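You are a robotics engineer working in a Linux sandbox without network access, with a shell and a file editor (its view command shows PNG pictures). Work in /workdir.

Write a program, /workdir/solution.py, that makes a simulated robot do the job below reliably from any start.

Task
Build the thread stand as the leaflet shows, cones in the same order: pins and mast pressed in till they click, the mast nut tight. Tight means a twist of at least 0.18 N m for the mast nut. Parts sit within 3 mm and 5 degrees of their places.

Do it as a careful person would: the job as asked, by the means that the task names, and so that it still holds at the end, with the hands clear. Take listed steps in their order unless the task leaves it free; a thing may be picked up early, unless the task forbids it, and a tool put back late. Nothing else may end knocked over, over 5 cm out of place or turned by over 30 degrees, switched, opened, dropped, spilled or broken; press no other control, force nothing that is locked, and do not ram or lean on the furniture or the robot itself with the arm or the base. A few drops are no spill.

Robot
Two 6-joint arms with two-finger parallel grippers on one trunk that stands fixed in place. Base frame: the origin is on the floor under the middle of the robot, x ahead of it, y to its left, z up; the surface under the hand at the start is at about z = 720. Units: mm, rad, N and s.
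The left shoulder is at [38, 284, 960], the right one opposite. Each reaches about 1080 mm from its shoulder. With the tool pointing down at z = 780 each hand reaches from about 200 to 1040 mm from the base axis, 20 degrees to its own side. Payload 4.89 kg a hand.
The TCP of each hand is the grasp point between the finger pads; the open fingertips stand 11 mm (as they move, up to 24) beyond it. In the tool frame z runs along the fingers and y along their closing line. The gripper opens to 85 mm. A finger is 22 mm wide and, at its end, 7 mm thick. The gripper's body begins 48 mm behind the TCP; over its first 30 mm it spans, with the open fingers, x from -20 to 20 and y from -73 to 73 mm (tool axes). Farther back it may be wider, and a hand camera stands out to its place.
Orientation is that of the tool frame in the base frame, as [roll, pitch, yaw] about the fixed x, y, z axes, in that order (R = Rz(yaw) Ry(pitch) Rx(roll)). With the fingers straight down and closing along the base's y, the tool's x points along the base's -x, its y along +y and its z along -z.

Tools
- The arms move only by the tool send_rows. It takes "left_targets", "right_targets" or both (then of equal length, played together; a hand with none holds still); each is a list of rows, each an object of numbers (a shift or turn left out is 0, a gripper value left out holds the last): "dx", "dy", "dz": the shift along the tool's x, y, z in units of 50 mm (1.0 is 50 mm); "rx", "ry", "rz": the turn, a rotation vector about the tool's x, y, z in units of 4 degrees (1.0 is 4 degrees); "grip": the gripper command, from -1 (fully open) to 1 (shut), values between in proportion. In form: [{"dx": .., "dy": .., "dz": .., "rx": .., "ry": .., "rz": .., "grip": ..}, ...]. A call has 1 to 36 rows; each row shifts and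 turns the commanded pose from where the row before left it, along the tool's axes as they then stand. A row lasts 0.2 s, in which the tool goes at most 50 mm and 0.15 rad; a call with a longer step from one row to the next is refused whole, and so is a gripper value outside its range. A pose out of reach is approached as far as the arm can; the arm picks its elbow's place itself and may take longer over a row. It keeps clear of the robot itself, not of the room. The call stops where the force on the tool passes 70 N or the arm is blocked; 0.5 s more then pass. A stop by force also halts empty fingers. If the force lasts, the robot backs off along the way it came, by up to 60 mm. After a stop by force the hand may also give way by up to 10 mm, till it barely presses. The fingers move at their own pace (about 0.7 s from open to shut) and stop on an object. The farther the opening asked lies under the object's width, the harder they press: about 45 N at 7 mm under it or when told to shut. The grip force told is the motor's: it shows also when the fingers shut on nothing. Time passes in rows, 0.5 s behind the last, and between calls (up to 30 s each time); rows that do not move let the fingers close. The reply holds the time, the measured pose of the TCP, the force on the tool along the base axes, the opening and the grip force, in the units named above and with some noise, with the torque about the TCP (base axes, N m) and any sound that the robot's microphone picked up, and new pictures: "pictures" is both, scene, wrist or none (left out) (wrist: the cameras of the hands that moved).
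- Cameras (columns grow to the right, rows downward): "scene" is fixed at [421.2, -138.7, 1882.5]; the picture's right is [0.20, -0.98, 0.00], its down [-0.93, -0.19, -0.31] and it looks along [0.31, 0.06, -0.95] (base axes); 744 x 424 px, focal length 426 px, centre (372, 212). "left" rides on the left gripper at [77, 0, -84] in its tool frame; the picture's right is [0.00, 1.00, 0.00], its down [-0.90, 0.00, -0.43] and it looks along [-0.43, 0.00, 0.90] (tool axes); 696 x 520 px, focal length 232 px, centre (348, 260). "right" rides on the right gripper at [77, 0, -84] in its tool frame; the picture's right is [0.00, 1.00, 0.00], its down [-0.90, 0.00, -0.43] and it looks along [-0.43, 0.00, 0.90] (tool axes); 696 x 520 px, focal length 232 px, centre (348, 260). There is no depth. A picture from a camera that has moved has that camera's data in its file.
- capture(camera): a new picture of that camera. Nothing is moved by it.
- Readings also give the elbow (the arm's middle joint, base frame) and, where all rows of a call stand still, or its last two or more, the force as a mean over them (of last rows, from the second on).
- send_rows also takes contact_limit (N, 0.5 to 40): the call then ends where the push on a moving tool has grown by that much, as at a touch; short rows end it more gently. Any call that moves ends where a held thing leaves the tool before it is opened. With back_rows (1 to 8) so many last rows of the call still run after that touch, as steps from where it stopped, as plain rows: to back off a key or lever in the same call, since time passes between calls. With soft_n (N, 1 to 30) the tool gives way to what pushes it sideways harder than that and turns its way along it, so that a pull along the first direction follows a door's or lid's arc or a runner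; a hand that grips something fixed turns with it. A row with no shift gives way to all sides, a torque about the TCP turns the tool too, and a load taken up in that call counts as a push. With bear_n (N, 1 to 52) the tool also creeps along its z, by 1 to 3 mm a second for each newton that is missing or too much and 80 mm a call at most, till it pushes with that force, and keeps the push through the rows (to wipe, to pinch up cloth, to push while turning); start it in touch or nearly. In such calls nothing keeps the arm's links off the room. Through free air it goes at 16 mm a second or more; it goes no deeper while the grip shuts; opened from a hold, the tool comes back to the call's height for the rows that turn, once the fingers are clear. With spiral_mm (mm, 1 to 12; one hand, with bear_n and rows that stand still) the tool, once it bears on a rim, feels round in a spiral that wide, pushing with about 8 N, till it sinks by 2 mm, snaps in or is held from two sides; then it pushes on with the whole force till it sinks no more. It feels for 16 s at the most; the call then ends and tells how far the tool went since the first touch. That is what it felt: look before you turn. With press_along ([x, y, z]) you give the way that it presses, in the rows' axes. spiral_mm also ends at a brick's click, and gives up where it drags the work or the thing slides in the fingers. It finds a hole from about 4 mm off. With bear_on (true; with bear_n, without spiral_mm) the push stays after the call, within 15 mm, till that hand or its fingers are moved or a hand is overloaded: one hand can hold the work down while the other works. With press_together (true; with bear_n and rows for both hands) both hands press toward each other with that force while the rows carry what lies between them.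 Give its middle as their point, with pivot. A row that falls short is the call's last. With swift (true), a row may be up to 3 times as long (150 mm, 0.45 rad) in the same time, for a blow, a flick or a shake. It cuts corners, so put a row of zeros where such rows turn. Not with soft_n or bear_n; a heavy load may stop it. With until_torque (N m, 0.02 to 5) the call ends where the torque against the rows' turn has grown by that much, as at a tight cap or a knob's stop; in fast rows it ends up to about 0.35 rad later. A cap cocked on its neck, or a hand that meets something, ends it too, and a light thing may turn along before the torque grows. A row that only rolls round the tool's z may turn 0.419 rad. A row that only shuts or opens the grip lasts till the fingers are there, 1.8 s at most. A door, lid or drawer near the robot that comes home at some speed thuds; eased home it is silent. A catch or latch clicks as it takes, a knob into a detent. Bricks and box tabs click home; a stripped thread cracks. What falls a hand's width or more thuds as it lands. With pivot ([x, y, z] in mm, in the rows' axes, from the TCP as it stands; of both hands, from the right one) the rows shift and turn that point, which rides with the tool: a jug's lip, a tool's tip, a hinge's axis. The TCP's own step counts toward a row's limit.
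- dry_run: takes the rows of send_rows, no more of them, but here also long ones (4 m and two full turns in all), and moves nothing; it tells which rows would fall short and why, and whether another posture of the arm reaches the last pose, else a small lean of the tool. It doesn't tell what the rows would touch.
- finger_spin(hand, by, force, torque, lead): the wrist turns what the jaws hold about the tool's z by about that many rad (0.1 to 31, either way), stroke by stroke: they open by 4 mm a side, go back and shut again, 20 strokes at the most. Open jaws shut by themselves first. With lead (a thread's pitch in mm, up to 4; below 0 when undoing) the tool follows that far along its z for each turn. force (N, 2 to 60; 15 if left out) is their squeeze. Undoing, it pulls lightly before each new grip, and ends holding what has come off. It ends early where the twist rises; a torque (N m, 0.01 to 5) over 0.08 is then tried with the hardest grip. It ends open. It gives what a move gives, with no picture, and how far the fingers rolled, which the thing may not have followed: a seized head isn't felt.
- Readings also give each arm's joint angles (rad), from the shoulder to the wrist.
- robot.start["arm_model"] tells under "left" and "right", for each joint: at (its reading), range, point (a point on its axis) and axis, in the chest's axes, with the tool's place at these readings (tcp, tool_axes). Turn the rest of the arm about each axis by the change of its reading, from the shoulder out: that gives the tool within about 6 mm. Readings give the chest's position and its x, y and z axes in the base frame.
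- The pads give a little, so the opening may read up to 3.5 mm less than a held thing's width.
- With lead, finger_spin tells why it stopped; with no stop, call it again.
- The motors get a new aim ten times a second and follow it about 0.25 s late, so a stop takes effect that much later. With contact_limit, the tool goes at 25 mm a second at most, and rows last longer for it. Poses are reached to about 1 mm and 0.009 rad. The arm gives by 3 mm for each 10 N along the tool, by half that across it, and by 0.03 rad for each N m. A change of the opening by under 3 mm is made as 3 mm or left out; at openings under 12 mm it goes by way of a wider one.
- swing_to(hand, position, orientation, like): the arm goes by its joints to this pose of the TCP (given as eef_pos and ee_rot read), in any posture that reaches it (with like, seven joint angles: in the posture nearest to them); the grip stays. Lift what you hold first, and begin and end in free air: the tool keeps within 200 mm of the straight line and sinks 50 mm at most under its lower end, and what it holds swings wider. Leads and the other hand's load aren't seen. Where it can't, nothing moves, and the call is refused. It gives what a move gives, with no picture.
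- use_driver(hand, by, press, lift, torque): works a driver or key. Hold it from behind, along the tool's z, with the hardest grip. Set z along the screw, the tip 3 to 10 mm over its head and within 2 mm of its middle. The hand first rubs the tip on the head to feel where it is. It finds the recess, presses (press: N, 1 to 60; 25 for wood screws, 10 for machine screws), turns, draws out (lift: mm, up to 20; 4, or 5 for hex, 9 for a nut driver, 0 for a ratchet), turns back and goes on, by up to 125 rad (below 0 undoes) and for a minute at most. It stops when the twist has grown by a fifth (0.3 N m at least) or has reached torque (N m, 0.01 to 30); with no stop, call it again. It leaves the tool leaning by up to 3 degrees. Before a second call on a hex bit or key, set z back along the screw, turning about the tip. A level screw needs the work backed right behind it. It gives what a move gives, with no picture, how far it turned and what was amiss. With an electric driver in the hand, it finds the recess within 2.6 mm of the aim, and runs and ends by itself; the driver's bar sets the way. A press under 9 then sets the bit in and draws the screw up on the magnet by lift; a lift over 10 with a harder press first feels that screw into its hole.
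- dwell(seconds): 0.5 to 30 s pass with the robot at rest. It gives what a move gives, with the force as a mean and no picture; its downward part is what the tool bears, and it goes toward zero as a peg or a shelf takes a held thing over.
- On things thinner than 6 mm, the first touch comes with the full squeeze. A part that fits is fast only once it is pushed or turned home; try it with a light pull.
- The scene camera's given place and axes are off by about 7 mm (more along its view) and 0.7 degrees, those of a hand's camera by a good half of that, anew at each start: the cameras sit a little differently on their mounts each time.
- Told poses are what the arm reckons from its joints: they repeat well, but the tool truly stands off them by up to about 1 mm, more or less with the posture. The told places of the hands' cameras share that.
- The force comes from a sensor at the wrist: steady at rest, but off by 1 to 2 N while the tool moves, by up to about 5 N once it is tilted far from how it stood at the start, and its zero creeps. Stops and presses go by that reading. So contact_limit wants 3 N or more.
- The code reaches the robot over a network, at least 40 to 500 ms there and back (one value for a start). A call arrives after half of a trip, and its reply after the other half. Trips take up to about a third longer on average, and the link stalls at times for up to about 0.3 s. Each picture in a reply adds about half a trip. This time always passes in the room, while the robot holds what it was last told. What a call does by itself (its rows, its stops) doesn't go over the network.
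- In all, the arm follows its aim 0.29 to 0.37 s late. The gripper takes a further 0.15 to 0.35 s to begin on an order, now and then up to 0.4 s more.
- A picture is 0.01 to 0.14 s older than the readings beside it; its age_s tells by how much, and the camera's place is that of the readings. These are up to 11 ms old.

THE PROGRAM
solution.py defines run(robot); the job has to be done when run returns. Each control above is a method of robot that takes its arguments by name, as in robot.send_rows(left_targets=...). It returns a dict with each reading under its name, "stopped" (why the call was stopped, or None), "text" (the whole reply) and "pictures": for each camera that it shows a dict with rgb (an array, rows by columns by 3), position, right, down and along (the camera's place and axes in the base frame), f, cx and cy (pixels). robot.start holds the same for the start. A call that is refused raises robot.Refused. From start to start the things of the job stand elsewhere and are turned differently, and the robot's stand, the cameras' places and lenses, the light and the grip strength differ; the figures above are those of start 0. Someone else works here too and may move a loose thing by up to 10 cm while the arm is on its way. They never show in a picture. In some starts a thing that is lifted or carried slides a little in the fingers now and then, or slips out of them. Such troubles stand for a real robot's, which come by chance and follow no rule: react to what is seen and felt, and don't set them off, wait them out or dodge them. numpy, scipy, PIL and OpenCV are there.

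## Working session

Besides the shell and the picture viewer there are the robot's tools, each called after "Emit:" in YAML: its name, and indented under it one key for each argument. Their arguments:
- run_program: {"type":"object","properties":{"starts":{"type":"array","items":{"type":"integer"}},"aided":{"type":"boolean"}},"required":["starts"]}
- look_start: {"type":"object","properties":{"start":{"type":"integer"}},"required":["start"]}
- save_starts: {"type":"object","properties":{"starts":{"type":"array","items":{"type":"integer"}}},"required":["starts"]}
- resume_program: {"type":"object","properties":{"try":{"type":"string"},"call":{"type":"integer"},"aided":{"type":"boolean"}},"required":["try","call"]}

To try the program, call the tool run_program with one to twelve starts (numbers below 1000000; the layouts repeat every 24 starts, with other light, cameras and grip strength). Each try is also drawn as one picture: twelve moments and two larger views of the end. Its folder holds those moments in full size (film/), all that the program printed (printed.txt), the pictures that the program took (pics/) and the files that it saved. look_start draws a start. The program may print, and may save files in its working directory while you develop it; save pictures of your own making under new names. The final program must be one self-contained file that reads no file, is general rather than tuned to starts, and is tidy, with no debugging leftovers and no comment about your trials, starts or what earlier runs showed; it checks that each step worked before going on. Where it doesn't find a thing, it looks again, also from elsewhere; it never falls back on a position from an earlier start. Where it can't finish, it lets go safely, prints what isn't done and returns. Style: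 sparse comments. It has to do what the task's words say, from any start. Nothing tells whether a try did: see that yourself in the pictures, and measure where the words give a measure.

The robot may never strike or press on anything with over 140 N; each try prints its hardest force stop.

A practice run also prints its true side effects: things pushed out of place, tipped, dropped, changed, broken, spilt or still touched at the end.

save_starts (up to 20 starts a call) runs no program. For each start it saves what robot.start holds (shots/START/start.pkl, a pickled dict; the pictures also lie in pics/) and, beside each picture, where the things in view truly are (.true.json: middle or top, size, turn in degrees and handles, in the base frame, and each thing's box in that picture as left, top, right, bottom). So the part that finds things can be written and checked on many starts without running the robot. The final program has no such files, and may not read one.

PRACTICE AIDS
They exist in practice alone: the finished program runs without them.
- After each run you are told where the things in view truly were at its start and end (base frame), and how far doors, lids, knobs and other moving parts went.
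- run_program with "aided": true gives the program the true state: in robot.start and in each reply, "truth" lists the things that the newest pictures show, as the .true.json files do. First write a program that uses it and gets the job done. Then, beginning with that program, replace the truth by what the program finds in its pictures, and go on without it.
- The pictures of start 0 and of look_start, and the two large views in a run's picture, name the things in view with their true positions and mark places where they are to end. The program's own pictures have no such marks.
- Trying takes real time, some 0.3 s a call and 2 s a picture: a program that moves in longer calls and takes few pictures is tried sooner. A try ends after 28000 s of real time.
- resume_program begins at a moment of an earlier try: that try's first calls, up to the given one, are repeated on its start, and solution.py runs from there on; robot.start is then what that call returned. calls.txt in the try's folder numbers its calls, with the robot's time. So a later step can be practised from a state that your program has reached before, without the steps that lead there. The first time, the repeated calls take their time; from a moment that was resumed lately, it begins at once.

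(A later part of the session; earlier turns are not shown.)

```bash
cd /workdir && cat src/c_vision.py src/d_find.py
```

```text
# ---------------------------------------------------------------- seeing

class View:
    """A hand camera's picture, with the hand itself masked out."""

    def __init__(self, picture, arm):
        self.arm, self.tool, self.width = arm, (arm.p, arm.R), arm.width
        self.load = hulls_of(arm.load()) if arm.held else []
        self.rgb = picture["rgb"].astype(np.float32)
        u, _, v = np.linalg.svd(np.array([picture[k] for k in ("right", "down", "along")], float))
        self.told = np.array(picture["position"], float), u @ v
        self.f, self.centre = picture["f"], np.array([picture["cx"], picture["cy"]]) - 0.5
        self.fresh = 1.0
        self.refresh()

    def correct(self, fix):
        eye, axes = self.told
        self.eye, self.axes = eye + fix[:3] @ axes, Rotation.from_rotvec(fix[3:] / 100).as_matrix() @ axes

    def refresh(self):
        self.correct(self.arm.camera_fix)
        p, R = self.tool
        self.fingers = self.cover([h @ R.T + p for h in hand_hulls(self.width)], 3 if self.arm.table else 20)
        self.hand = self.fingers | self.cover(self.load, 5)

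    def project(self, points):
        d = (points - self.eye) @ self.axes.T
        return self.centre + self.f * d[..., :2] / np.maximum(d[..., 2:], 1.0)

    def rays(self, pixels):
        xy = (pixels - self.centre) / self.f
        return unit(np.concatenate([xy, np.ones_like(xy[..., :1])], -1) @ self.axes)

    def cover(self, hulls, grow=0):
        mask = np.zeros(self.rgb.shape[:2], np.uint8)
        for points in hulls:
            if ((points - self.eye) @ self.axes[2]).min() > 5:
                cv2.fillConvexPoly(mask, cv2.convexHull(self.project(points).round().astype(np.int32)), 1)
        if grow:
            mask = cv2.dilate(mask, np.ones((2 * abs(grow) + 1,) * 2, np.uint8))
        return mask > 0

    def shows(self, points, hidden=None):
        hidden = self.hand if hidden is None else hidden
        u, v = np.moveaxis(self.project(points).round().astype(int), -1, 0)
        height, width = hidden.shape
        inside = (u > 3) & (u < width - 4) & (v > 3) & (v < height - 4) & ((points - self.eye) @ self.axes[2] > 20)
        return inside & ~hidden[v.clip(0, height - 1), u.clip(0, width - 1)]

    def sample(self, image, points):
        pixels = self.project(points).astype(np.float32)
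        return cv2.remap(image, pixels[..., 0], pixels[..., 1], cv2.INTER_LINEAR)

    def tones(self):
        """Lightness, redness and yellowness, as log ratios to the table top."""
        r, g, b = np.moveaxis(np.log((self.rgb + 6) / (self.arm.table_colour + 6)), -1, 0).astype(np.float32)
        return g, r - g, g - b

    def news(self, earlier, gone, known):
        """This view, weighted by how it differs from an earlier one, or else from its own background."""
        now = np.log(self.rgb + 10)
        then = np.log(cv2.medianBlur(self.rgb.astype(np.uint8), 101) + np.float32(10))
        if earlier:
            pixels = np.dstack(np.indices(self.hand.shape)[::-1])
            old = np.log(earlier.sample(earlier.rgb, self.eye + 450 * self.rays(pixels)) + 10)
            same = ~(self.hand | earlier.hand | self.cover(hulls_of(*gone), 5))
            then[same] = old[same] + np.median(now[same] - old[same], 0)
        view = copy.copy(self)
        change = np.maximum(now - cv2.dilate(then, None), cv2.erode(then, None) - now).max(2)
        view.fresh, view.hand = step_up(change, 0.05, 0.2), self.hand | self.cover(hulls_of(*known), 2)
        return view


def hulls_of(*things):
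    return [thing.to_world(np.r_[piece.low, piece.high]) for thing in things for piece in thing.kind.pieces]


def outline_edges(piece, eye):
    low, high = piece.low, piece.high
    next_low, next_high = np.roll(low, -1, 0), np.roll(high, -1, 0)
    facing = (np.cross(next_low - low, high - low) * (eye - low)).sum(1) > 0
    top, bottom, sides = facing != (eye[2] > high[0, 2]), facing != (eye[2] < low[0, 2]), facing != np.roll(facing, 1)
    sides &= isinstance(piece, Round) or high[0, 2] - low[0, 2] > 50
    return np.r_[high[top], low[bottom], low[sides]], np.r_[next_high[top], next_low[bottom], high[sides]]


def edge_points(view, thing, hidden):
    """Points on the edges that the view should show: place, direction, inner side and contrast."""
    kind, eye = thing.kind, (view.eye - thing.p) @ thing.R
    loops = [(loop, np.roll(loop, -1, 0), loop.mean(0), contrast, hidden)
             for loop, contrast in kind.marks if eye[2] > loop[0, 2] + 0.25 * norm(eye - loop[0])]
    if kind.outline is not None:
        hulls = hulls_of(thing)
        for i, piece in enumerate(kind.pieces):
            behind = hidden | view.cover(hulls[:i] + hulls[i + 1:], 1)
            loops.append((*outline_edges(piece, eye), np.r_[piece.low, piece.high].mean(0), kind.outline, behind))
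    found = [np.zeros((0, 4, 3))]
    for starts, ends, middle, contrast, mask in loops:
        for a, b in zip(starts, ends):
            length = norm(b - a)
            n = int(np.clip(length / 3, 1, 24))
            rim = 0.1 if length > 50 else 0.15
            points = a + (b - a) * (rim + (1 - 2 * rim) * (np.arange(n)[:, None] + 0.5) / n)
            points = points[view.shows(thing.to_world(points), mask)]
            found.append(np.stack(np.broadcast_arrays(points, (b - a) / length, middle, contrast), 1))
    return np.concatenate(found)


def find_edges(view, thing, edges, reach):
    """Where the picture has these edges, within reach pixels of the thing's present pose."""
    points, along, middles, contrast = np.moveaxis(edges, 1, 0)
    pixels = view.project(thing.to_world(points))
    across = unit(view.project(thing.to_world(points + 0.1 * along)) - pixels)[:, ::-1] * [1, -1]
    across *= np.sign((across * (pixels - view.project(thing.to_world(middles)))).sum(1))[:, None]
    steps = np.arange(-reach - 2, reach + 2.01, 0.25)
    line = (pixels[:, None] + across[:, None] * steps[:, None]).astype(np.float32)
    colours = cv2.remap(view.rgb, line[..., 0], line[..., 1], cv2.INTER_CUBIC, borderMode=cv2.BORDER_REPLICATE)
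    fall = -4 * gaussian_filter1d(colours * (140 / view.arm.table_colour), 2.5, axis=1, order=1)[:, 7:-7]
    strength = np.where(contrast.any(1)[:, None], (fall * contrast[:, None]).sum(2), norm(fall, axis=2) / 1.7)
    steps, inner = steps[8:-8], strength[:, 1:-1]
    peaks = (inner >= strength[:, :-2]) & (inner > strength[:, 2:]) & (inner > 2.0)
    merit = np.where(peaks, inner * (1 - 0.5 * (steps / reach) ** 2), 0)
    i, k = np.arange(len(edges)), merit.argmax(1)
    a, b, c = strength[i, k], strength[i, k + 1], strength[i, k + 2]
    offset = steps[k] + 0.125 * (a - c) / np.minimum(a - 2 * b + c, -1e-6)
    ok = peaks.any(1)
    return points[ok], (pixels + across * offset[:, None])[ok], across[ok], b[ok]


def on_table(thing, x):
    """Free to slide and, where that shows, to turn."""
    turn = x[2] / 100 * (not (thing.kind.round and abs(thing.axis[2]) > 0.98))
    return Thing(thing.kind, thing.p + [x[0], x[1], 0], spin(turn) @ thing.R, thing.colour)


def in_space(thing, x):
    turn = Rotation.from_rotvec(thing.R @ (x[3:] * [1, 1, not thing.kind.round]) / 100).as_matrix()
    return thing.carried(thing.middle - turn @ thing.middle + x[:3], turn)


def fit(views, thing, reaches=(6, 4, 2.5, 1.5), free=on_table, leeway=(20, 20, 20), blockers=(), held=False,
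        crisp=5.0):
    """Fits the thing's edges to the views; returns it with the share of its edges that match and are that crisp."""
    x, leeway = np.zeros(len(leeway)), np.array(leeway, float)
    hidden = [(v.fingers if held else v.hand) | v.cover(hulls_of(*blockers), 2) for v in views]
    for reach in reaches:
        now = free(thing, x)
        sought = [(v, edge_points(v, now, h)) for v, h in zip(views, hidden)]
        found = [(v, *find_edges(v, now, e, reach)) for v, e in sought if len(e)]
        total = sum(len(e) for _, e in sought)
        if sum(len(f[1]) for f in found) < 8:
            return thing, 0.0

        def misses(y):
            trial = free(thing, y)
            return np.concatenate([((v.project(trial.to_world(p)) - q) * n).sum(1) for v, p, q, n, _ in found])

        strength = np.concatenate([f[4] for f in found])
        weights = np.sqrt(np.minimum(strength / 10, 1))
        x = least_squares(lambda y: np.r_[misses(y) * weights, 0.3 * y / leeway], x,
                          loss="cauchy", f_scale=0.3 * reach, max_nfev=25).x
    left_over, thing = misses(x), free(thing, x)
    slack = np.concatenate([0.5 + 0.7 * v.f / norm(thing.to_world(p) - v.eye, axis=1) for v, p, *_ in found])
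    return thing, float(np.minimum(strength / crisp, 1)[abs(left_over) < slack].sum() / max(total, 16))


class Plan:
    """The table from above, on a grid."""

    def __init__(self, middle=(760, 0), half=(440, 780), cell=2.0):
        self.cell = cell
        x, y = (np.arange(m - h, m + h, cell) for m, h in zip(middle, half))
        self.xy = np.stack(np.meshgrid(x, y, indexing="ij"), -1)

    def level(self, z):
        return np.dstack([self.xy, np.full(self.xy.shape[:2], z)])

    def blend(self, views, feature, z, match=None):
        """A feature of the pictures laid on the level z and averaged; steep, near views count most."""
        points, total, weights = self.level(z), 0, 1e-9
        for view in views:
            image = view.sample((feature(*view.tones()) * view.fresh).astype(np.float32), points)
            weight = view.shows(points).astype(np.float32)
            if match is not None:
                image = likeness(image, match)
                weight = cv2.erode(weight, np.ones(match.shape, np.uint8), borderValue=0)
            weight *= ((view.eye[2] - z) / norm(points - view.eye, axis=-1)) ** 3
            total, weights = total + image * weight, weights + weight
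        return (total / weights).astype(np.float32)

    def stencil(self, reach, pattern, yaw=0.0):
        steps = np.arange(-(reach // self.cell), reach // self.cell + 1) * self.cell
        x, y = np.meshgrid(steps, steps, indexing="ij")
        c, s = np.cos(yaw), np.sin(yaw)
        return cv2.GaussianBlur(pattern(c * x + s * y, c * y - s * x).astype(np.float32), (3, 3), 0.6)

    def contrast(self, image, reach, inside, around, yaw=0.0):
        a, b = self.stencil(reach, inside, yaw), self.stencil(reach, around, yaw)
        return cv2.filter2D(image, -1, a / a.sum() - b / b.sum(), borderType=cv2.BORDER_CONSTANT)

    def best_turns(self, image, reach, inside, around, degrees):
        """For each cell, the greatest contrast and the yaw that gives it."""
        scores = np.array([self.contrast(image, reach, inside, around, yaw) for yaw in np.radians(degrees)])
        return scores.max(0), np.radians(degrees)[scores.argmax(0)]

    def peaks(self, score, least, spacing, most=8):
        score = score.copy()
        for _ in range(most):
            cell = np.unravel_index(score.argmax(), score.shape)
            if score[cell] < least:
                return
            yield self.xy[cell], cell
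            score[norm(self.xy - self.xy[cell], axis=-1) < spacing] = -1


def likeness(image, pattern):
    """Correlation with the pattern; faint texture scores low."""
    size, pattern = pattern.shape, (pattern - pattern.mean()) / pattern.std()
    spread = cv2.blur(image * image, size) - cv2.blur(image, size) ** 2
    return cv2.filter2D(image, -1, pattern / pattern.size) / np.sqrt(np.maximum(spread, 0) + 0.08 ** 2)


def lightness(light, red, yellow):
    return np.exp(light)


def find_guide(views, plan, z):
    """The guide, by the row of its four eyelets; z is the level of its underside."""
    ring = plan.stencil(10, lambda x, y: (np.hypot(x, y) > 3) & (np.hypot(x, y) < 7.3))
    best, guide = 0.5, None
    for view in views:
        score = plan.blend([view], lightness, z + 10, ring)
        for a, b in itertools.combinations([xy for xy, _ in plan.peaks(score, 0.4, 30, 12)], 2):
            if abs(norm(a - b) - 270) < 12:
                row = (a + b) / 2 + np.array(PLACES)[:, None] * unit(a - b)
                merit = np.mean([score[norm(plan.xy - p, axis=-1) < 6].max(initial=0) for p in row])
                if merit > best:
                    yaw = wrap(np.arctan2(*(a - b)[::-1]) - np.pi / 2, np.pi)
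                    best, guide = merit, Thing(GUIDE, np.r_[(a + b) / 2, z], spin(yaw))
    return guide


def eyelet(view, guess):
    """The pixel of the eyelet that lies near the guess, or None."""
    plan = Plan(guess[:2], (34, 34), 1.0)
    ring = plan.stencil(10, lambda x, y: (np.hypot(x, y) > 3) & (np.hypot(x, y) < 7.3))
    for xy, _ in plan.peaks(plan.blend([view], lightness, guess[2], ring), 0.6, 30, 1):
        ring, match = fit([view], Thing(EYELET, np.r_[xy, guess[2]]), (2.5, 1.5, 1.5))
        if match > 0.8:
            return view.project(ring.p)


def calibrate(views, guide):
    """Finds how the camera truly sits on the hand, and the level of the guide's eyelets."""
    marks = np.array([guide.at(0, y, 10) for y in PLACES])
    seen = [(view, k, eyelet(view, marks[k])) for view in views for k in range(4)]
    seen = [s for s in seen if s[2] is not None]
    if len(seen) < 10:
        raise Trouble("too few of the guide's eyelets were seen to check a hand camera")

    def misses(x):
        for view in views:
            view.correct(x[:6])
        trial = on_table(guide, x[6:9])
        pixels = [view.project(trial.at(0, PLACES[k], 10 + x[9])) - pixel for view, k, pixel in seen]
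        return np.concatenate(pixels + [0.01 * x])

    result = least_squares(misses, np.zeros(10), loss="soft_l1", f_scale=0.3)
    if np.median(abs(result.fun)) > 0.5:
        raise Trouble("the views of the guide do not agree")
    return result.x[:6], marks[0, 2] + result.x[9]


CONE_TONES = {"brown": (-1.0, 0.28, 0.31), "blue": (-0.66, -0.3, -0.31),
              "yellow": (-0.2, 0.26, 1.2), "white": (0.05, 0.02, 0.06)}


def tint(red, yellow, slack):
    return lambda _, r, y: np.exp(-((r - red) / slack) ** 2 - ((y - yellow) / (1.5 * slack)) ** 2)


def redness(light, red, yellow):
    return step_up(red, 0.45, 0.8)


def brassiness(light, red, yellow):
    return step_up(yellow, 0.5, 0.85)


def feltiness(light, red, yellow):
    return step_up(-light, 0.3, 0.55) * tint(0, 0, 0.12)(light, red, yellow)


def darkness(light, red, yellow):
    return step_up(-light, 0.2, 0.5) * tint(0, 0, 0.25)(light, red, yellow)


def creaminess(light, red, yellow):
    return step_up(light, -0.1, 0.15) * tint(0.03, 0.15, 0.06)(light, red, yellow)


def woodiness(light, red, yellow):
    return tint(0.28, 0.48, 0.15)(light, red, yellow)


def paperiness(light, red, yellow):
    return step_up(light, -0.15, 0.1) * step_up(yellow, 0.01, 0.06) * step_up(-yellow, -0.3, -0.2)


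def bareness(light, red, yellow):
    return (abs(light) < 0.4) * (abs(red) < 0.1) * (abs(yellow) < 0.1)


def within(r0, r1):
    return lambda x, y: (np.hypot(x, y) >= r0) & (np.hypot(x, y) < r1)


def boxed(half_x, half_y, rim=0):
    inside = lambda x, y, more: (abs(x) < half_x + more) & (abs(y) < half_y + more)
    return lambda x, y: inside(x, y, rim) & ~inside(x, y, 2) if rim else inside(x, y, 0)


def nearest(views, point):
    """The closest views that show the point, all from one hand."""
    views = sorted((v for v in views if v.shows(point)), key=lambda v: norm(v.eye - point))
    return [v for v in views if v.arm is views[0].arm][:2]


def colour_of(cone, views):
    points = cone.to_world(np.outer(np.arange(15, 90, 10), UP))
    tones = [np.stack([view.sample(t, points[None])[0] for t in view.tones()], 1)[view.shows(points)] for view in views]
    tone = np.median(np.concatenate(tones + [np.zeros((1, 3))]), 0)
    return min(CONE_TONES, key=lambda name: norm((tone - CONE_TONES[name]) * [0.2, 1, 0.7]))


def find_upright(kind, views, plan, z):
    """All round parts of this kind that stand on the level z, the best match first."""
    if kind is CONE:
        ring = plan.stencil(16, lambda x, y: within(10.8, 15)(x, y) + 0.5 * within(15, 30)(x, y))
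        score = plan.blend(views, lightness, z + 116, ring)
    else:
        feature, level, hole, radius = {HOLDER: (redness, 22, 0, 19), NUT: (brassiness, 10, 0, 14),
                                        PAD: (feltiness, 7, 8, 28)}[kind]
        score = plan.contrast(plan.blend(views, feature, z + level), radius + 14,
                              within(hole, radius), within(radius + 3, radius + 12))
    found = []
    for xy, _ in plan.peaks(score, 0.33, 35):
        thing, match = fit(nearest(views, np.r_[xy, z + kind.height]), Thing(kind, np.r_[xy, z]))
        if match > 0.5:
            thing.colour = colour_of(thing, views) if kind is CONE else ""
            found.append((match, thing))
    return [thing for _, thing in sorted(found, key=lambda f: -f[0])]


def pad_board(pads, z):
    """The board and its pedestals, from the pads that lie on them."""
    things = [Thing(PEDESTAL, np.r_[pad.p[:2], z]) for pad in pads]
    if len(pads) == 4:
        corners = np.array([pad.p[0] + 1j * pad.p[1] for pad in pads])
        middle = corners.mean()
        yaw = np.angle(-((corners - middle) ** 4).sum()) / 4
        things.append(Thing(BOARD, np.array([middle.real, middle.imag, z]), spin(yaw)))
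    return things


def find_slab(kind, views, plan, z):
    """The base or the rack."""
    slab = kind.pieces[0]
    half_x, half_y, _ = slab.half
    image = plan.blend(views, creaminess if kind is BASE else woodiness, z + slab.z_top)
    score, yaw = plan.best_turns(image, np.hypot(half_x, half_y) + 20, boxed(half_x, half_y),
                                 boxed(half_x, half_y, 16), range(-90, 90, 3))
    for xy, cell in plan.peaks(score, 0.25, 100, 2):
        near = nearest(views, np.r_[xy, z + slab.z_top])
        fits = [fit(near, Thing(kind, np.r_[xy, z], spin(yaw[cell] + turn)), (8, 5, 3, 2, 1.5))
                for turn in ((0,) if kind is BASE else (0, np.pi))]
        thing, match = max(fits, key=lambda f: f[1])
        if match > 0.45:
            return thing


def find_leaflet(views, plan, z, base):
    """By the step from the table to the paper along its lower edge."""
    image = plan.blend(views, paperiness, z) * (plan.xy[..., 0] > base.p[0] + 60)
    strip = lambda x, y: (x > 0) & (x < 32) & (abs(y) < 212)
    around = lambda x, y: (x > -24) & (x < 32) & (abs(y) < 270) & ~((x > 0) & (abs(y) < 220))
    score, yaw = plan.best_turns(image, 272, strip, around, range(-30, 31, 2))
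    for xy, cell in plan.peaks(score, 0.15, 100, 1):
        return fit(views, Thing(LEAFLET, np.r_[xy, z], spin(yaw[cell])), (20, 12, 6, 3))[0]


def look_of(part):
    if part.kind is CONE:
        return tint(*CONE_TONES[part.colour][1:], 0.25)
    return {PAD: feltiness, HOLDER: redness, GUIDE: darkness, NUT: brassiness}.get(part.kind, tint(0, 0.05, 0.3))


def guess_strays(part, views, bench):
    """Poses in which a part like this may have come to rest, each with a score."""
    plan, guesses = Plan(), []
    for posture, floor in itertools.product(part.kind.postures, (0, 18)):
        half_x, half_y, half_z = np.ptp(part.kind.skin @ posture.T, axis=0) / 2
        image = plan.blend(views, look_of(part), bench.z + floor + half_z)
        score, yaw = plan.best_turns(image, np.hypot(half_x, half_y) + 14, boxed(half_x, half_y),
                                     boxed(half_x, half_y, 12), np.arange(0, 180, min(300 / half_x, 15)))
        for xy, cell in plan.peaks(score, 0.12, 50, 3):
            turns = (0, np.pi) if half_x > 40 else np.radians(np.arange(0, 360, 30))
            for guess in (bench.rest(part, posture, xy, yaw[cell] + turn) for turn in turns):
                if not any(norm(guess.p - g.p) < 3 and norm((guess.R - g.R)[:, 2 if g.kind.round else slice(3)]) < 0.1
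                           for _, g in guesses):
                    guesses.append((score[cell], guess))
    return guesses


def recognise(guesses, views, bench):
    """The guess that suits the close views best, fitted to them, and how well it does."""
    if not views:
        return guesses[0], 0.0
    low = min(guess.middle[2] for guess in guesses)
    blockers = [t for t in bench.things if t.kind in PARTS and t.at(0, 0, t.kind.height)[2] > low + 10]
    fits = []
    for guess in guesses:
        if guess.on:
            fits.append((guess, fit(views, guess, (3, 2, 1.5), blockers=blockers, crisp=12)[1] + 0.04))
        else:
            fits.append(fit(views, guess, (10, 6, 3, 1.5), blockers=blockers, crisp=12))
    fits = sorted(fits, key=lambda f: -f[1])[:6]
    for part in [part for part, _ in fits if not part.on]:
        part, match = fit(views, part, (5, 3, 2, 1.5), in_space, (10,) * 6, blockers, crisp=12)
        fits.append((part, match - 0.07))
    note("fits", [(p.middle.round(), p.axis.round(2).tolist(), round(m, 2)) for p, m in fits])  #DEV
    return max(fits, key=lambda f: f[1])
```

```bash
cd /workdir && cat src/e_plan.py
```

```text
# ---------------------------------------------------------------- planning

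@dataclass(eq=False)
class Grip:
    width: float  # between the pads
    floor: float  # how far down the part the fingertips reach, from its underside
    leans: tuple  # of the hand against the part's axis, in degrees
    turn: float = 0.0  # the hand's yaw against the part's
    pinch: float = 13.0  # how far under its width the jaws are sent
    give: float = 4.0  # how far the part and the pads yield
    cost: float = 0.0

    @property
    def opening(self):
        return self.width + (12 if self.width > 50 else 20)


@dataclass
class Way:
    """How an arm can hold a part where it stands."""
    cost: float
    arm: Arm = None
    part: Thing = None
    hold: tuple = None  # grip and lean
    q: np.ndarray = None


@dataclass
class Seat:
    level: float  # of the part's underside over the table
    entry: float  # how far the part slides on or in
    hover: float  # the height over the seat at which it is brought
    caught: float  # the height under which it must have found its way


LEANS = (0, 10, 20, 30, 40, 50, 58, 66)
GRIPS = {
    BASE: [Grip(26, 27, (0,), ACROSS)],
    PIN: [Grip(10, 48, LEANS + (76, 100, 125)), Grip(10, 28, (50, 66), cost=2), Grip(10, 62, (50, 66, 76), cost=1)],
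    PAD: [Grip(56, -3, (0, 10, 20, 30, 50), pinch=8, give=9)],
    HOLDER: [Grip(24, 25.5, LEANS), Grip(40, 4, (45, 135), cost=4)],
    CONE: [Grip(29.5, 101.5, LEANS)],
    MAST: [Grip(18, 150, (45, 55, 66)), Grip(10, 150, (45, 55, 66), ACROSS, cost=3),
           Grip(18, 110, (90, 125), cost=3)],
    GUIDE: [Grip(22, -6, (0, 10, 20, 30, 40), ACROSS)],
    NUT: [Grip(27.6, 3, (0, 10, 20, 30, 40, 50))],
}
SEATS = {PIN: Seat(6, 12, 44, 8), PAD: Seat(18, 78, 92, 25), HOLDER: Seat(25, 71, 85, 4), CONE: Seat(25, 71, 85, 4),
         MAST: Seat(18.5, 26, 58, 18), GUIDE: Seat(233.5, 21, 35, 4), NUT: Seat(243.5, 11, 22, 14)}


def holds_for(kind):
    return [(grip, np.radians(lean)) for grip in GRIPS[kind]
            for lean in sorted({s * lean for lean in grip.leans for s in (1, -1)})]


def pitch_of(part, yaw):
    """How far the part's axis is tipped towards the heading."""
    return np.arctan2(heading(yaw) @ part.axis, part.axis[2])


def closing_line(part, grip):
    """The line along which the jaws must close, or None if any level one will do."""
    if not part.kind.round:
        return part.R @ heading(grip.turn + np.pi / 2)
    return unit(np.cross(UP, part.axis)) if abs(part.axis[2]) < 0.98 else None


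def squared_up(part, grip, yaw):
    """The yaw nearest to this one at which the pads lie flat on the part."""
    line = closing_line(part, grip)
    return yaw if line is None else yaw + wrap(np.arctan2(-line[0], line[1]) - yaw, np.pi)


def as_held(part, grip, arm):
    """The part in the tool's frame, once the jaws have centred it."""
    local, side = part.seen_from(arm.p, arm.R), np.array([0, 1.0, 0])
    along = max(grip.floor, 0) + 11
    axis = unit(local.axis * (1 - side))
    return Thing(part.kind, local.at(0, 0, along) * (1 - side) - along * axis,
                 np.c_[np.cross(side, axis), side, axis] @ spin(-grip.turn), part.colour)


def holding(arm, place, yaw, height):
    """The pose that holds the arm's load at this height over a place."""
    if not place.kind.round or not place.upright:
        yaw = squared_up(place, arm.hold[0], yaw)
    lean = np.arctan2(-arm.held.axis[0], -arm.held.axis[2])
    q = np.array([0, 0, 0, yaw, wrap(lean - pitch_of(place, yaw))])
    return moved(q, place.p + height * UP - tool_axes(q) @ arm.held.p)


def backed_off(q, distance):
    """Away from a grasp, such that the camera keeps a clear view of the part."""
    return np.where(q[..., 4:] > 0, moved(q, distance * UP), withdrawn(q, distance))


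class Bench:
    """What is known to stand on the table."""

    def __init__(self):
        self.z, self.wall, self.things = 720.0, np.inf, []
        self.seats = []  # the parts still to be mounted, as they are to stand, in their order
        self.failed = []  # poses at which something went wrong

    def all(self, kind):
        return [thing for thing in self.things if thing.kind is kind]

    def one(self, kind):
        return next(iter(self.all(kind)), None)

    def loose(self, kind):
        return [thing for thing in self.all(kind) if not thing.mounted]

    def fill(self, seat):
        self.seats.remove(seat)
        self.things.append(seat)

    def put(self, thing, found):
        """Notes where the thing was found; what it carries goes along."""
        for rider in self.things + self.seats:
            if rider.on is thing:
                self.put(rider, rider.seen_from(thing.p, thing.R).carried(found.p, found.R))
        thing.p, thing.R = found.p, found.R

    def having(self, things):
        bench = copy.copy(self)
        bench.things = things
        return bench

    def ground(self, points, margin=0.0):
        """The level of what lies under the points."""
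        level = np.full(points.shape[:-1], self.z)
        for thing in self.things:
            if thing.kind in FLAT or thing.kind is PAD and thing.mounted:
                near = apart(points, thing.p) < thing.kind.radius + margin
                local = (points[near] - thing.p) @ thing.R
                for piece in thing.kind.pieces:
                    top = local[:, 2] = piece.high[0, 2] - 0.01
                    level[near] = np.maximum(level[near], (piece.distance(local) < margin) * (thing.p[2] + top))
        return level

    def rest(self, part, posture, xy, yaw):
        """A part like this one, let down over xy till it lies as low as it can."""
        turns = np.array([spin(yaw) @ pitched(slope) @ posture for slope in np.radians(np.arange(-24, 25, 2))])
        half = UP * part.kind.height / 2
        points = np.einsum("sij,nj->sni", turns, part.kind.skin - half) + np.r_[xy, 0]
        levels = (self.ground(points) - points[..., 2]).max(1)
        k = levels.argmin()
        return Thing(part.kind, np.r_[xy, levels[k]] - turns[k] @ half, turns[k], part.colour)

    def spheres(self, arm, q, width, load=None):
        links, local = arm.links(q), hand_spheres(width)
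        if load is not None:
            points = load.to_world(load.kind.skin)
            local = np.r_[local, np.c_[points, np.zeros(len(points))]]
        hand = q[..., None, :3] + np.einsum("...ij,kj->...ki", links["axes"], local[:, :3])
        fore = [links["bend"] + (links["elbow"] - links["bend"]) * s for s in np.linspace(0, 0.6, 5)]
        limb = np.stack([(links["wrist"] + links["bend"]) / 2, links["bend"] - 30 * links["link"],
                         fore[0] + links["outward"] * 60, *[point + links["outward"] * 127 for point in fore]], -2)
        return np.concatenate([hand, limb], -2), np.r_[local[:, 3], np.full(limb.shape[-2], 52)]

    def clearance(self, arm, q, width, load=None):
        """Fingertips and load may come down on the table and on flat things; the rest of the arm may not."""
        centres, radii = self.spheres(arm, q, width, load)
        radii = np.broadcast_to(radii, centres.shape[:-1])
        gaps = np.minimum(np.where(radii > 10, centres[..., 2] - self.z, np.inf), self.wall - centres[..., 0])
        for thing in self.things:
            near = norm(centres - thing.p, axis=-1) < thing.kind.radius + radii + 40
            least = np.where((radii[near] < 10) & (thing.kind in FLAT), radii[near] + 3, -np.inf)
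            gaps[near] = np.minimum(gaps[near], np.maximum(thing.distance(centres[near]), least))
        return (gaps - radii).min(-1)

    def rate(self, arm, path, width):
        """The cost of working along paths of poses, each from the pose path[0]."""
        links, q = arm.links(path), path[0]
        ok = links["ok"].all(0) & (abs(links["roll"]).max(0) < MAX_ROLL - 0.08) & (abs(q[..., 4]) < 1.4)
        gap = np.full(ok.shape, -1.0)
        gap[ok] = self.clearance(arm, path[:, ok], width).min(0)
        cost = (np.maximum(24 - gap, 0) / 10) ** 2 + (np.maximum(links["stretch"].max(0) - 780, 0) / 20) ** 2
        cost += 2 * abs(q[..., 4]) + 0.1 * abs(links["roll"][0])
        for failed in self.failed:
            cost += 3 * np.exp(-(((q - failed) / [50, 50, 50, 0.5, 0.4]) ** 2).sum(-1))
        return np.where(gap > 2, cost, np.inf)

    def grasp_poses(self, part, grip, yaws, leans):
        """Poses by lean and yaw in which the part's axis runs across the pads, and which of them reach it."""
        lean, pitch = np.array(leans)[:, None, None], pitch_of(part, yaws)[:, None]
        q = np.zeros((len(leans), len(yaws), 5))
        q[..., 3], q[..., 4:] = yaws, wrap(lean - pitch)
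        axes = tool_axes(q)
        depth = 8.8 * np.clip(lean / 0.8, -1, 1) * abs(np.cos(lean)) + 6 * np.sign(lean) * step_up(abs(lean), 0.8, 1.6)
        tip = part.p + part.axis * (grip.floor + 11 * abs(np.sin(lean)))
        tip = tip + depth * (heading(yaws) * np.cos(pitch) - UP * np.sin(pitch))
        q[..., :3] = tip - fingertip(grip.width) * axes[..., 2]
        points = q[..., None, :3] + np.einsum("...ij,kj->...ki", axes, finger_points(grip.width))
        others = self.having([t for t in self.things if t.kind is not PEDESTAL or apart(t.p, part.p) > 6])
        lift = np.maximum(others.ground(points, 1.5) + 1 - points[..., 2], 0).max(-1)
        q[..., 2] += lift
        taken = part.at(0, 0, min(grip.floor + 11, part.kind.height))
        return q, (lift == 0) | (points[..., 2].min(-1) + lift < taken[2] - 2.2)

    def rise(self, part):
        """How far the part must go straight up to come free."""
        threaded = any(t.kind in PRESSED and t.mounted and apart(t.p, part.p) < 8 for t in self.things)
        return SEATS[part.kind].hover if part.kind in PRESSED or threaded and part.kind in SEATS else 20

    def ways(self, arm, part, holds, placing=False):
        """The best way for each of the holds."""
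        around = self.having([t for t in self.things if t is not part and not (t.mounted and apart(t.p, part.p) < 6)])
        rise, ways = self.rise(part), []
        for grip, group in itertools.groupby(holds, key=lambda hold: hold[0]):
            leans, line = [lean for _, lean in group], closing_line(part, grip)
            yaws = arm.bearing(part.p) + np.radians(np.arange(-180, 181, 12))
            askew = 0 * yaws
            if line is not None:
                askew = np.repeat(np.radians((-28, -14, 0, 14, 28) if part.kind.round and not placing else (0,)), 3)
                yaws = squared_up(part, grip, arm.bearing(part.p)) + askew + np.resize((-np.pi, 0, np.pi), len(askew))
            q, ok = self.grasp_poses(part, grip, yaws, leans)
            away = withdrawn(q, self.way_out(part)) if placing else backed_off(q, 70)
            path = np.stack([q, moved(q, UP * rise / 2), moved(q, UP * rise), (q + away) / 2, away])
            cost = around.rate(arm, path, grip.opening) + grip.cost + 20 * askew ** 2
            if part.mounted:
                ok &= (abs(q[..., 4]) < (0.01 if part.kind is NUT else 0.6 if part.kind is PAD else 1.4))
            cost[~ok | (line is not None and abs(line[2]) > 0.6)] = np.inf
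            ways += [Way(c.min(), arm, part, (grip, lean), poses[c.argmin()]) for c, poses, lean in zip(cost, q, leans)]
        return ways

    @staticmethod
    def way_out(part):
        return {MAST: 45, NUT: 22}.get(part.kind, 30)

    def transfer(self, arms, parts, places):
        """The cheapest pair of ways, to take and to give, that brings a part to a place of its colour."""
        best, holds = (Way(np.inf), Way(np.inf)), holds_for(parts[0].kind)
        for arm in arms:
            takes = [way for part in parts for way in self.ways(arm, part, holds) if way.cost < np.inf]
            usable = [hold for hold in holds if any(take.hold == hold for take in takes)]
            gives = [way for place in places for way in self.ways(arm, place, usable, True)]
            pairs = [(a, b) for a in takes for b in gives if a.hold == b.hold and a.part.colour == b.part.colour]
            best = min([best] + pairs, key=total_cost)
        return best

    def free_spots(self, part, views):
        """Places on the bare table where the part can be put down."""
        plan = Plan((self.one(BASE).p[0] - 80, 0), (230, 420), 10.0)
        room = np.min([t.distance(plan.level(self.z + 3)) for t in self.things if t is not part], 0)
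        room = np.minimum(room, 100) * (cv2.erode(plan.blend(views, bareness, self.z), np.ones((5, 5))) > 0.6)
        bias = 0.04 * apart(plan.xy, np.array([600, 0])) + 0.03 * apart(plan.xy, part.p)
        for posture in part.kind.postures[:2]:
            half_x, half_y, _ = np.ptp(part.kind.skin @ posture.T, axis=0) / 2
            yaws = (0,) if posture is STANDING else np.radians((0, 45, 90, 135) if part.kind is GUIDE else (90, 180, 270))
            for yaw in yaws:
                shape = plan.stencil(half_x + 20, boxed(half_x + 5, half_y + 5), yaw) > 0.3
                least = cv2.erode(room, shape.astype(np.uint8), borderValue=0)
                for xy, _ in plan.peaks(np.where(least > 25, least + 50 - bias, 0), 1, 90, 10 // len(yaws)):
                    yield self.rest(part, posture, xy, yaw)

    def vantage(self, arm, point, direction, nearest):
        """The way to look down at the point from that side, from as near as is safe."""
        height, yaw, tilt = np.meshgrid(nearest + np.array([0, 50, 110, 180, 260]),
                                        arm.bearing(point) + np.radians(np.arange(-150, 151, 30)),
                                        (-0.6, -0.3, 0, 0.3, 0.6), indexing="ij")
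        sight = height[..., None] * (UP + 0.45 * heading(direction))
        q = np.concatenate([point + sight, np.stack([yaw, tilt], -1)], -1)
        axes = tool_axes(q)
        q[..., :3] -= axes @ CAMERA
        x, y, z = np.moveaxis(np.einsum("...ij,...i->...j", axes, -sight), -1, 0)
        cost = self.rate(arm, q[None], 85) + height / 60 + 0.5 * abs(yaw - arm.bearing(point))
        line = point + sight[..., None, :] * np.linspace(0.15, 0.8, 14)[:, None]
        cost += 4 * (np.min([t.distance(line) for t in self.things], 0).min(-1) < 6)
        cost[(x < -0.45 * z) | (x > 0.1 * z) | (abs(y) > 0.8 * z) | (q[..., 2] < self.z + 70)] = np.inf
        best = np.unravel_index(cost.argmin(), cost.shape)
        return Way(cost[best], arm, q=q[best])

    def climb(self, arm, q, level):
        """Up from q till hand and load are that high over the table, drawing in where the arm is too short."""
        centres, radii = self.spheres(arm, q, arm.width, arm.held)
        rise = max(self.z + level - (centres[:, 2] - radii).min(), 0)
        poses, inward = [q], -heading(arm.bearing(q))
        for _ in range(int(np.ceil(rise / 30))):
            q = moved(q, UP * rise / np.ceil(rise / 30))
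            for _ in range(40):
                if arm.links(q)["stretch"] < MAX_STRETCH - 4:
                    break
                q = moved(q, 4 * inward)
            poses.append(q)
        return poses

    def route(self, arm, goal, width):
        """A low, free way to the goal: the corners up and across, the corners down, and its least clearance."""
        best = (np.inf,)
        for level, pull in itertools.product((80, 115, 150, 200, 290)[0 if arm.held else 2:], (0, 80, 200)):
            out, down = self.climb(arm, arm.aim, level), self.climb(arm, goal, level)[::-1]
            across = [moved(q, -pull * heading(arm.bearing(q))) for q in (out[-1], down[0]) if pull]
            corners = out + across + down
            poses = np.concatenate([between(a, b, 14, 0.07) for a, b in zip(corners, corners[1:])])
            if arm.links(poses)["ok"][5:].all():
                gaps = self.clearance(arm, poses, width, arm.held)
                cost = (np.maximum(30 - gaps, 0) ** 2).sum() + 1e4 * (gaps < 1).sum() + 8 * len(poses)
                if cost < best[0]:
                    passing = gaps[2:-2].min(initial=np.inf)
                    best = (cost, out[1:] + across + down[:1], down[1:], passing)
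        if best[0] == np.inf:
            raise Trouble(f"the {arm.side} arm has no free way to where it is needed")
        return best[1:]


def cheapest(ways):
    return min(ways, key=lambda way: way.cost, default=Way(np.inf))


def total_cost(ways):
    return sum(way.cost for way in ways)
```

```bash
cd /workdir && sed -n 1,330p src/f_job.py
```

```text
# ---------------------------------------------------------------- the job

# Poses of the left hand, z over the table; the right hand mirrors them.
STATIONS = ((640, 430, 340, 0, 0), (620, 110, 340, 0, 0), (800, 90, 340, 0, 0), (830, 400, 340, 0, 0),
            (930, 480, 340, 2.7, -0.35), (930, 160, 340, 2.5, -0.35))
MORE_STATIONS = ((500, 200, 340, 0, 0), (740, 260, 340, 0, 0), (700, 600, 340, 0, 0), (900, 330, 340, 2.6, -0.2))
HOME = (480, 600, 370, 0, 0)
CHECK_POSES = ((0, 0, 210), (0, 0.45, 180), (1.5, 0.1, 180), (2.6, 0, 220), (-1.5, 0.1, 180), (-0.3, -0.25, 180))
BENEATH = {HOLDER: (PIN_TOP, SEATS[PIN].level), MAST: (SOCKET, 0),
           GUIDE: (MAST, SEATS[MAST].level), NUT: (GUIDE, SEATS[GUIDE].level)}
NUT_TORQUE = 0.3
PATIENCE = 24  # steps without a part being mounted


class Hands:
    """Moving, looking, taking and putting down."""

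    def __init__(self, robot):
        self.robot, self.bench = robot, Bench()
        self.arms = [Arm(robot, side) for side in ("left", "right")]
        self.last_seen = None  # the part that last left the fingers
        self.duds = []  # places where the fingers closed on nothing

    def move(self, arm, *corners, **options):
        """Returns whether the hand touched something."""
        stopped = arm.follow(*corners, **options)
        if stopped and "as much as was asked" not in stopped: note("stop", stopped[:90], arm.p, arm.force)  #DEV
        if arm.held and not arm.gripping():
            arm.wait(1)
            if not arm.gripping():
                self.last_seen, arm.held = arm.load(), None
                note("LOST", self.last_seen, self.last_seen.p, arm.width, arm.squeeze, arm.reply.get("heard"))  #DEV
                raise Trouble(f"the {self.last_seen} slipped out of the fingers")
        if stopped and ("contact_limit" not in options or "left the tool" in stopped):
            raise Trouble(f"the {arm.side} arm was stopped: {stopped}")
        return bool(stopped)

    def station(self, arm, pose):
        return moved(np.array(pose) * [1, arm.sign, 1, arm.sign, 1], self.bench.z * UP)

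    def park(self, arm):
        if norm(arm.p - self.station(arm, HOME)[:3]) > 20:
            self.move(arm, *self.cross(arm, self.station(arm, HOME), arm.width))

    def cross(self, arm, goal, width):
        """Goes to a place over the goal; returns the corners of the way down."""
        across, down, gap = self.bench.route(arm, goal, width)
        if gap < 3: note("tight route", gap, arm.q, goal)  #DEV
        if gap < -8 or self.move(arm, *across, **({"contact_limit": 8} if gap < 0 else {})):
            raise Trouble(f"something is in the way of the {arm.side} arm")
        arm.aim[:3] = arm.p
        return down or [goal]

    def travel(self, arm, goal, width=None):
        for other in self.arms:
            if other is not arm:
                self.park(other)
        down = self.cross(arm, goal, max(width or 0, arm.width))
        if width and not arm.held and abs(width - arm.width) > 3:
            arm.jaws(width)
        return down

    def go(self, arm, goal, width=None):
        self.move(arm, *self.travel(arm, goal, width))

    def look(self, arm):
        return View(arm.picture(), arm)

    def look_from(self, arm, q):
        self.go(arm, q, 85)
        return self.look(arm)

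    def locate(self, thing, view):
        """Refits a thing that should be in view, or what carries it."""
        bench, thing = self.bench, thing.on or thing
        found, match = fit([view], thing, blockers=[t for t in bench.things if t.on is thing])
        note("locate", thing, found.p - thing.p, wrap(found.yaw - thing.yaw) * 100, match)  #DEV
        if thing.kind is BASE and match < 0.65:
            found = find_slab(BASE, [view], Plan(thing.p[:2], (340, 340), 4.0), thing.p[2])
            if found and mismatch(found, thing) > 6:
                bench.put(thing, found)
                raise Trouble("the base has moved")
        elif match > 0.4 and mismatch(found, thing) < 25:
            bench.put(thing, found)
        else:
            if thing.kind in PARTS:
                bench.things.remove(thing)
            raise Trouble(f"the {thing} is not where it was")

    def grasp(self, way):
        bench, arm, part, (grip, lean) = self.bench, way.arm, way.part, way.hold
        bench.failed.append(way.q)
        down = self.travel(arm, backed_off(way.q, 70), grip.opening)
        self.locate(part, self.look(arm))
        self.move(arm, *down)
        self.locate(part, self.look(arm))
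        yaw = way.q[3] if part.kind.round else squared_up(part, grip, way.q[3])
        q = bench.grasp_poses(part, grip, np.array([yaw]), [lean])[0][0, 0]
        self.move(arm, backed_off(q, 55))
        arm.idle_force = arm.force
        if self.move(arm, q, contact_limit=6):
            if norm(arm.p - q[:3]) > 3.5:
                self.move(arm, backed_off(q, 70))
                raise Trouble(f"the hand met something on its way to the {part}")
            self.relax(arm)
        arm.jaws(max(grip.width - grip.pinch, 0))
        arm.shut_width = arm.width
        note("grasp", part, arm.side, q, arm.p - q[:3], arm.width, arm.squeeze, arm.force)  #DEV
        if not (arm.gripping() and -grip.give < arm.width - grip.width < 2.5):
            arm.jaws(grip.opening)
            self.move(arm, backed_off(q, 70))
            if part.kind in PARTS:
                bench.things.remove(part)
                self.duds.append(part.middle)
            raise Trouble(f"the fingers did not close on the {part}")
        bench.failed.pop()

    def pick(self, way):
        arm, part = way.arm, way.part
        self.grasp(way)
        arm.held, arm.hold = as_held(part, way.hold[0], arm), way.hold
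        self.bench.things.remove(part)
        self.move(arm, moved(arm.aim, UP * self.bench.rise(part)))
        arm.clicked = False

    def lower(self, arm, place):
        """Lowers the load till it touches; returns its height over the place."""
        self.move(arm, moved(arm.aim, UP * (place.p[2] - arm.load().p[2] - 2)), contact_limit=5)
        note("lower", arm.load().p - place.p, arm.force, arm.clicked)  #DEV
        return arm.load().p[2] - place.p[2]

    def push(self, arm, force):
        """Pushes down till the force has grown by that much, unless a click has been heard."""
        if not arm.clicked:
            self.move(arm, moved(arm.aim, -UP * (12 + force / 2)), step=2, contact_limit=force)
            note("push", arm.p, arm.force, arm.clicked)  #DEV

    def feel_in(self, arm):
        """Searches in a spiral; returns whether the load found its way."""
        self.relax(arm)
        stopped = arm.send([{"dz": 0.0}] * 3, bear_n=9, spiral_mm=5, press_along=(-arm.R[2]).tolist())
        note("spiral", arm.reply.get(f"the {arm.side} tool went since the first touch"), arm.force, str(stopped)[:70], arm.clicked)  #DEV
        arm.sync()
        self.relax(arm)
        return "sank" in str(stopped)

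    def relax(self, arm):
        """Takes the push off the work."""
        for _ in range(3):
            push = arm.force[2] - arm.idle_force[2]
            if push < 3:
                break
            self.move(arm, moved(arm.aim, UP * push / 2.2))
        arm.sync()

    def release(self, arm, part):
        self.last_seen, arm.held = part, None
        self.relax(arm)
        arm.jaws(arm.hold[0].width + 12)
        self.move(arm, withdrawn(arm.aim, self.bench.way_out(part)))

    def put_down(self, way):
        arm, spot = way.arm, way.part
        self.go(arm, holding(arm, spot, way.q[3], 20))
        arm.idle_force = arm.force
        self.lower(arm, spot)
        self.bench.things.append(spot)
        self.release(arm, spot)


class Stocktaker(Hands):
    """Finding out where everything is, at the start and after a mishap."""

    def __init__(self, robot):
        super().__init__(robot)
        self.base = Thing(BASE, np.zeros(3))
        self.bench.seats = [
            Thing(kind, np.array([0.0, y, SEATS[kind].level]), colour=colour * (kind is CONE), on=self.base, mounted=True)
            for kind in PARTS for y, colour in zip((0,) if kind in (MAST, GUIDE, NUT) else PLACES, CONE_ORDER)]
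        self.views, self.stock = [], []  # the last survey in which all was accounted for, and what it showed
        self.strays = []

    def sweep(self, arm, stations):
        return [self.look_from(arm, self.station(arm, pose)) for pose in stations]

    def survey(self, stations=STATIONS):
        return [view for arm in self.arms for view in self.sweep(arm, stations)]

    def check_camera(self, arm):
        """Surveys the arm's side and calibrates its camera on the guide."""
        z, views = self.bench.z, self.sweep(arm, STATIONS)
        table = Plan((700, 0), (250, 400), 10).level(z)
        arm.table_colour = np.median([np.median(v.sample(v.rgb, table)[v.shows(table)], 0) for v in views[:4]], 0)
        guide = find_guide(views, Plan(), z + 18) or find_guide(self.sweep(arm, MORE_STATIONS), Plan(), z + 18)
        if guide is None:
            raise Trouble("the guide was not found")
        bearing = arm.bearing(guide.p)
        spot = (arm.shoulder + heading(bearing) * min(apart(guide.p, arm.shoulder), 740))[:2]
        self.go(arm, np.r_[spot, z + 340, bearing, 0])
        close = []
        for yaw, tilt, height in CHECK_POSES:
            self.move(arm, np.r_[spot, z + height, bearing + yaw, tilt])
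            close.append(self.look(arm))
        self.move(arm, np.r_[spot, z + 340, bearing, 0])
        arm.camera_fix, eyelets = calibrate(close, guide)
        arm.table = eyelets - 28
        for view in views:
            view.refresh()
        self.views += views
        note("camera", arm.side, arm.camera_fix, arm.table)  #DEV

    def missing(self):
        """The seats for which no part is known."""
        parts = [t for kind in PARTS for t in self.bench.loose(kind)] + [arm.held for arm in self.arms if arm.held]
        names, seats = [str(part) for part in parts], []
        for seat in self.bench.seats:
            if str(seat) in names:
                names.remove(str(seat))
            else:
                seats.append(seat)
        return seats

    def take_stock(self):
        """Finds the kit as it is laid out at the start."""
        bench = self.bench
        bench.z = np.mean([arm.table for arm in self.arms])
        self.find_kit(self.views)
        if self.missing() or not bench.one(LEAFLET):
            self.find_kit(self.views + self.survey(MORE_STATIONS))
        if not (bench.one(BASE) and bench.one(RACK)):
            self.views = self.survey()
            raise Trouble("the base or the rack was not found")
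        self.remember(self.views)

    def find_kit(self, views):
        bench, z, coarse, fine = self.bench, self.bench.z, Plan(cell=4.0), Plan()
        base, rack = find_slab(BASE, views, coarse, z), find_slab(RACK, views, coarse, z)
        bench.things = []
        if not (base and rack):
            return
        bench.put(self.base, base)
        bench.things += [self.base, rack] + self.rack_places(PIN, rack) + self.rack_places(MAST, rack)
        leaflet = find_leaflet(views, coarse, z, base)
        for kind in (PAD, HOLDER, CONE, NUT):
            for part in find_upright(kind, views, fine, z + 18 * (kind is PAD)):
                printed = leaflet and leaflet.distance(part.p) < 10
                twice = any(apart(t.p, part.p) < 25 for t in bench.things if t.kind in PARTS)
                if str(part) in map(str, self.missing()) and not (printed or twice):
                    bench.things.append(part)
        bench.things += pad_board(bench.all(PAD), z)
        guide = find_guide(views, fine, z + 18)
        if guide:
            guide = fit(nearest(views, guide.p), guide, (3, 2, 1.5))[0]
            bench.things += [guide, Thing(CRADLE, guide.at(0, 0, -18), guide.R)]
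            bench.things += [Thing(TRESTLE, guide.at(0, y, -18), guide.R) for y in (-82, 82)]
        bench.wall = max([t.p[0] + 45 for t in bench.things] + [leaflet.p[0] + 150 if leaflet else rack.p[0] + 200])
        bench.things += [leaflet] if leaflet else []

    @staticmethod
    def rack_places(kind, rack):
        holes = {PIN: RACK_PINS, MAST: (RACK_MAST,)}.get(kind, ())
        return [Thing(kind, rack.at(0, y, RACK_FLOOR), rack.R, on=rack) for y in holes]

    def remember(self, views):
        self.views, self.stock = views, [copy.copy(thing) for thing in self.bench.things]
        note("stock", [(str(t), t.p[:2].round()) for t in self.stock if t.kind in PARTS + (BASE,) and not t.mounted], "missing", list(map(str, self.missing())))  #DEV

    def review(self):
        """Looks the table over again, and searches for the parts that are not where they were."""
        bench, views = self.bench, self.survey()
        for thing in list(bench.things):
            if thing.kind in PARTS + (BASE, RACK) and not thing.on:
                blockers = [t for t in bench.things if t.kind in PARTS and t is not thing]
                found, match = fit(nearest(views, thing.middle), thing, blockers=blockers)
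                if thing.kind in PARTS:
                    if match < 0.25:
                        note("pruned", thing, thing.p, match)  #DEV
                        bench.things.remove(thing)
                elif match > 0.6:
                    bench.put(thing, found)
                else:
                    bench.put(thing, find_slab(thing.kind, views, Plan(cell=4.0), bench.z) or thing)
        for seat in self.missing():
            self.seek(seat, views, self.views)
        if self.missing():
            more = self.survey(MORE_STATIONS)
            for seat in self.missing():
                self.seek(seat, more, [])
        if not self.missing():
            self.remember(views)

    def berths(self, wanted):
        """The holes and posts into or onto which a part like this may have fallen."""
        bench = self.bench
        places = self.rack_places(wanted.kind, bench.one(RACK))
        if wanted.kind is bench.seats[0].kind:
            places += [Thing(s.kind, s.p, s.R, wanted.colour, s.on) for s in bench.seats if s.kind is wanted.kind]
        return [place for place in places if all(apart(place.p, t.p) > 6 for t in bench.all(wanted.kind))]

    def seek(self, wanted, views, earlier):
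        bench = self.bench
        known = [t for t in bench.things if t.kind in PARTS + (LEAFLET,)]
        gone = [t for t in self.stock if t.kind in PARTS and not any(
            k.kind is t.kind and norm(k.p - t.p) < 4 for k in known)]
        news = [view.news(old, gone, known) for view, old in itertools.zip_longest(views, earlier)]
        guesses = guess_strays(wanted, news, bench)
        for place in self.berths(wanted):
            guesses.append((0.45 if self.last_seen and apart(place.p, self.last_seen.p) < 12 else 0.1, place))
        guesses.sort(key=lambda g: -g[0] * 0.5 ** sum(apart(g[1].middle, dud) < 25 for dud in self.duds))
        note("guesses", wanted, list({tuple((g.middle[:2] / 20).round()): (g.middle.round(), round(float(s), 2)) for s, g in guesses[::-1]}.values())[::-1][:8])  #DEV
        guesses = [guess for _, guess in guesses]
        for _ in range(3):
            near = [guess for guess in guesses if apart(guess.middle, guesses[0].middle) < 40]
            if not near:
                break
            guesses = [guess for guess in guesses if guess not in near]
            part, match = recognise(near, self.inspect(near[0]), bench)
            note("recognised", part, part.middle, part.axis.round(2).tolist(), match, bool(part.on))  #DEV
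            if match > 0.35:
                return self.adopt(part)

    def inspect(self, thing):
        """Close views of a thing from three sides."""
        nearest = max(150, 0.7 * np.ptp(thing.kind.skin, axis=0).max())
        rounds = [[self.bench.vantage(arm, thing.middle, arm.bearing(thing.p) + turn, nearest)
                   for turn in (np.pi, 1.2, -1.2)] for arm in self.arms]
        ways = min(rounds, key=lambda ways: sum(min(way.cost, 30) for way in ways))
        return [self.look_from(way.arm, way.q) for way in ways if way.cost < np.inf]
```

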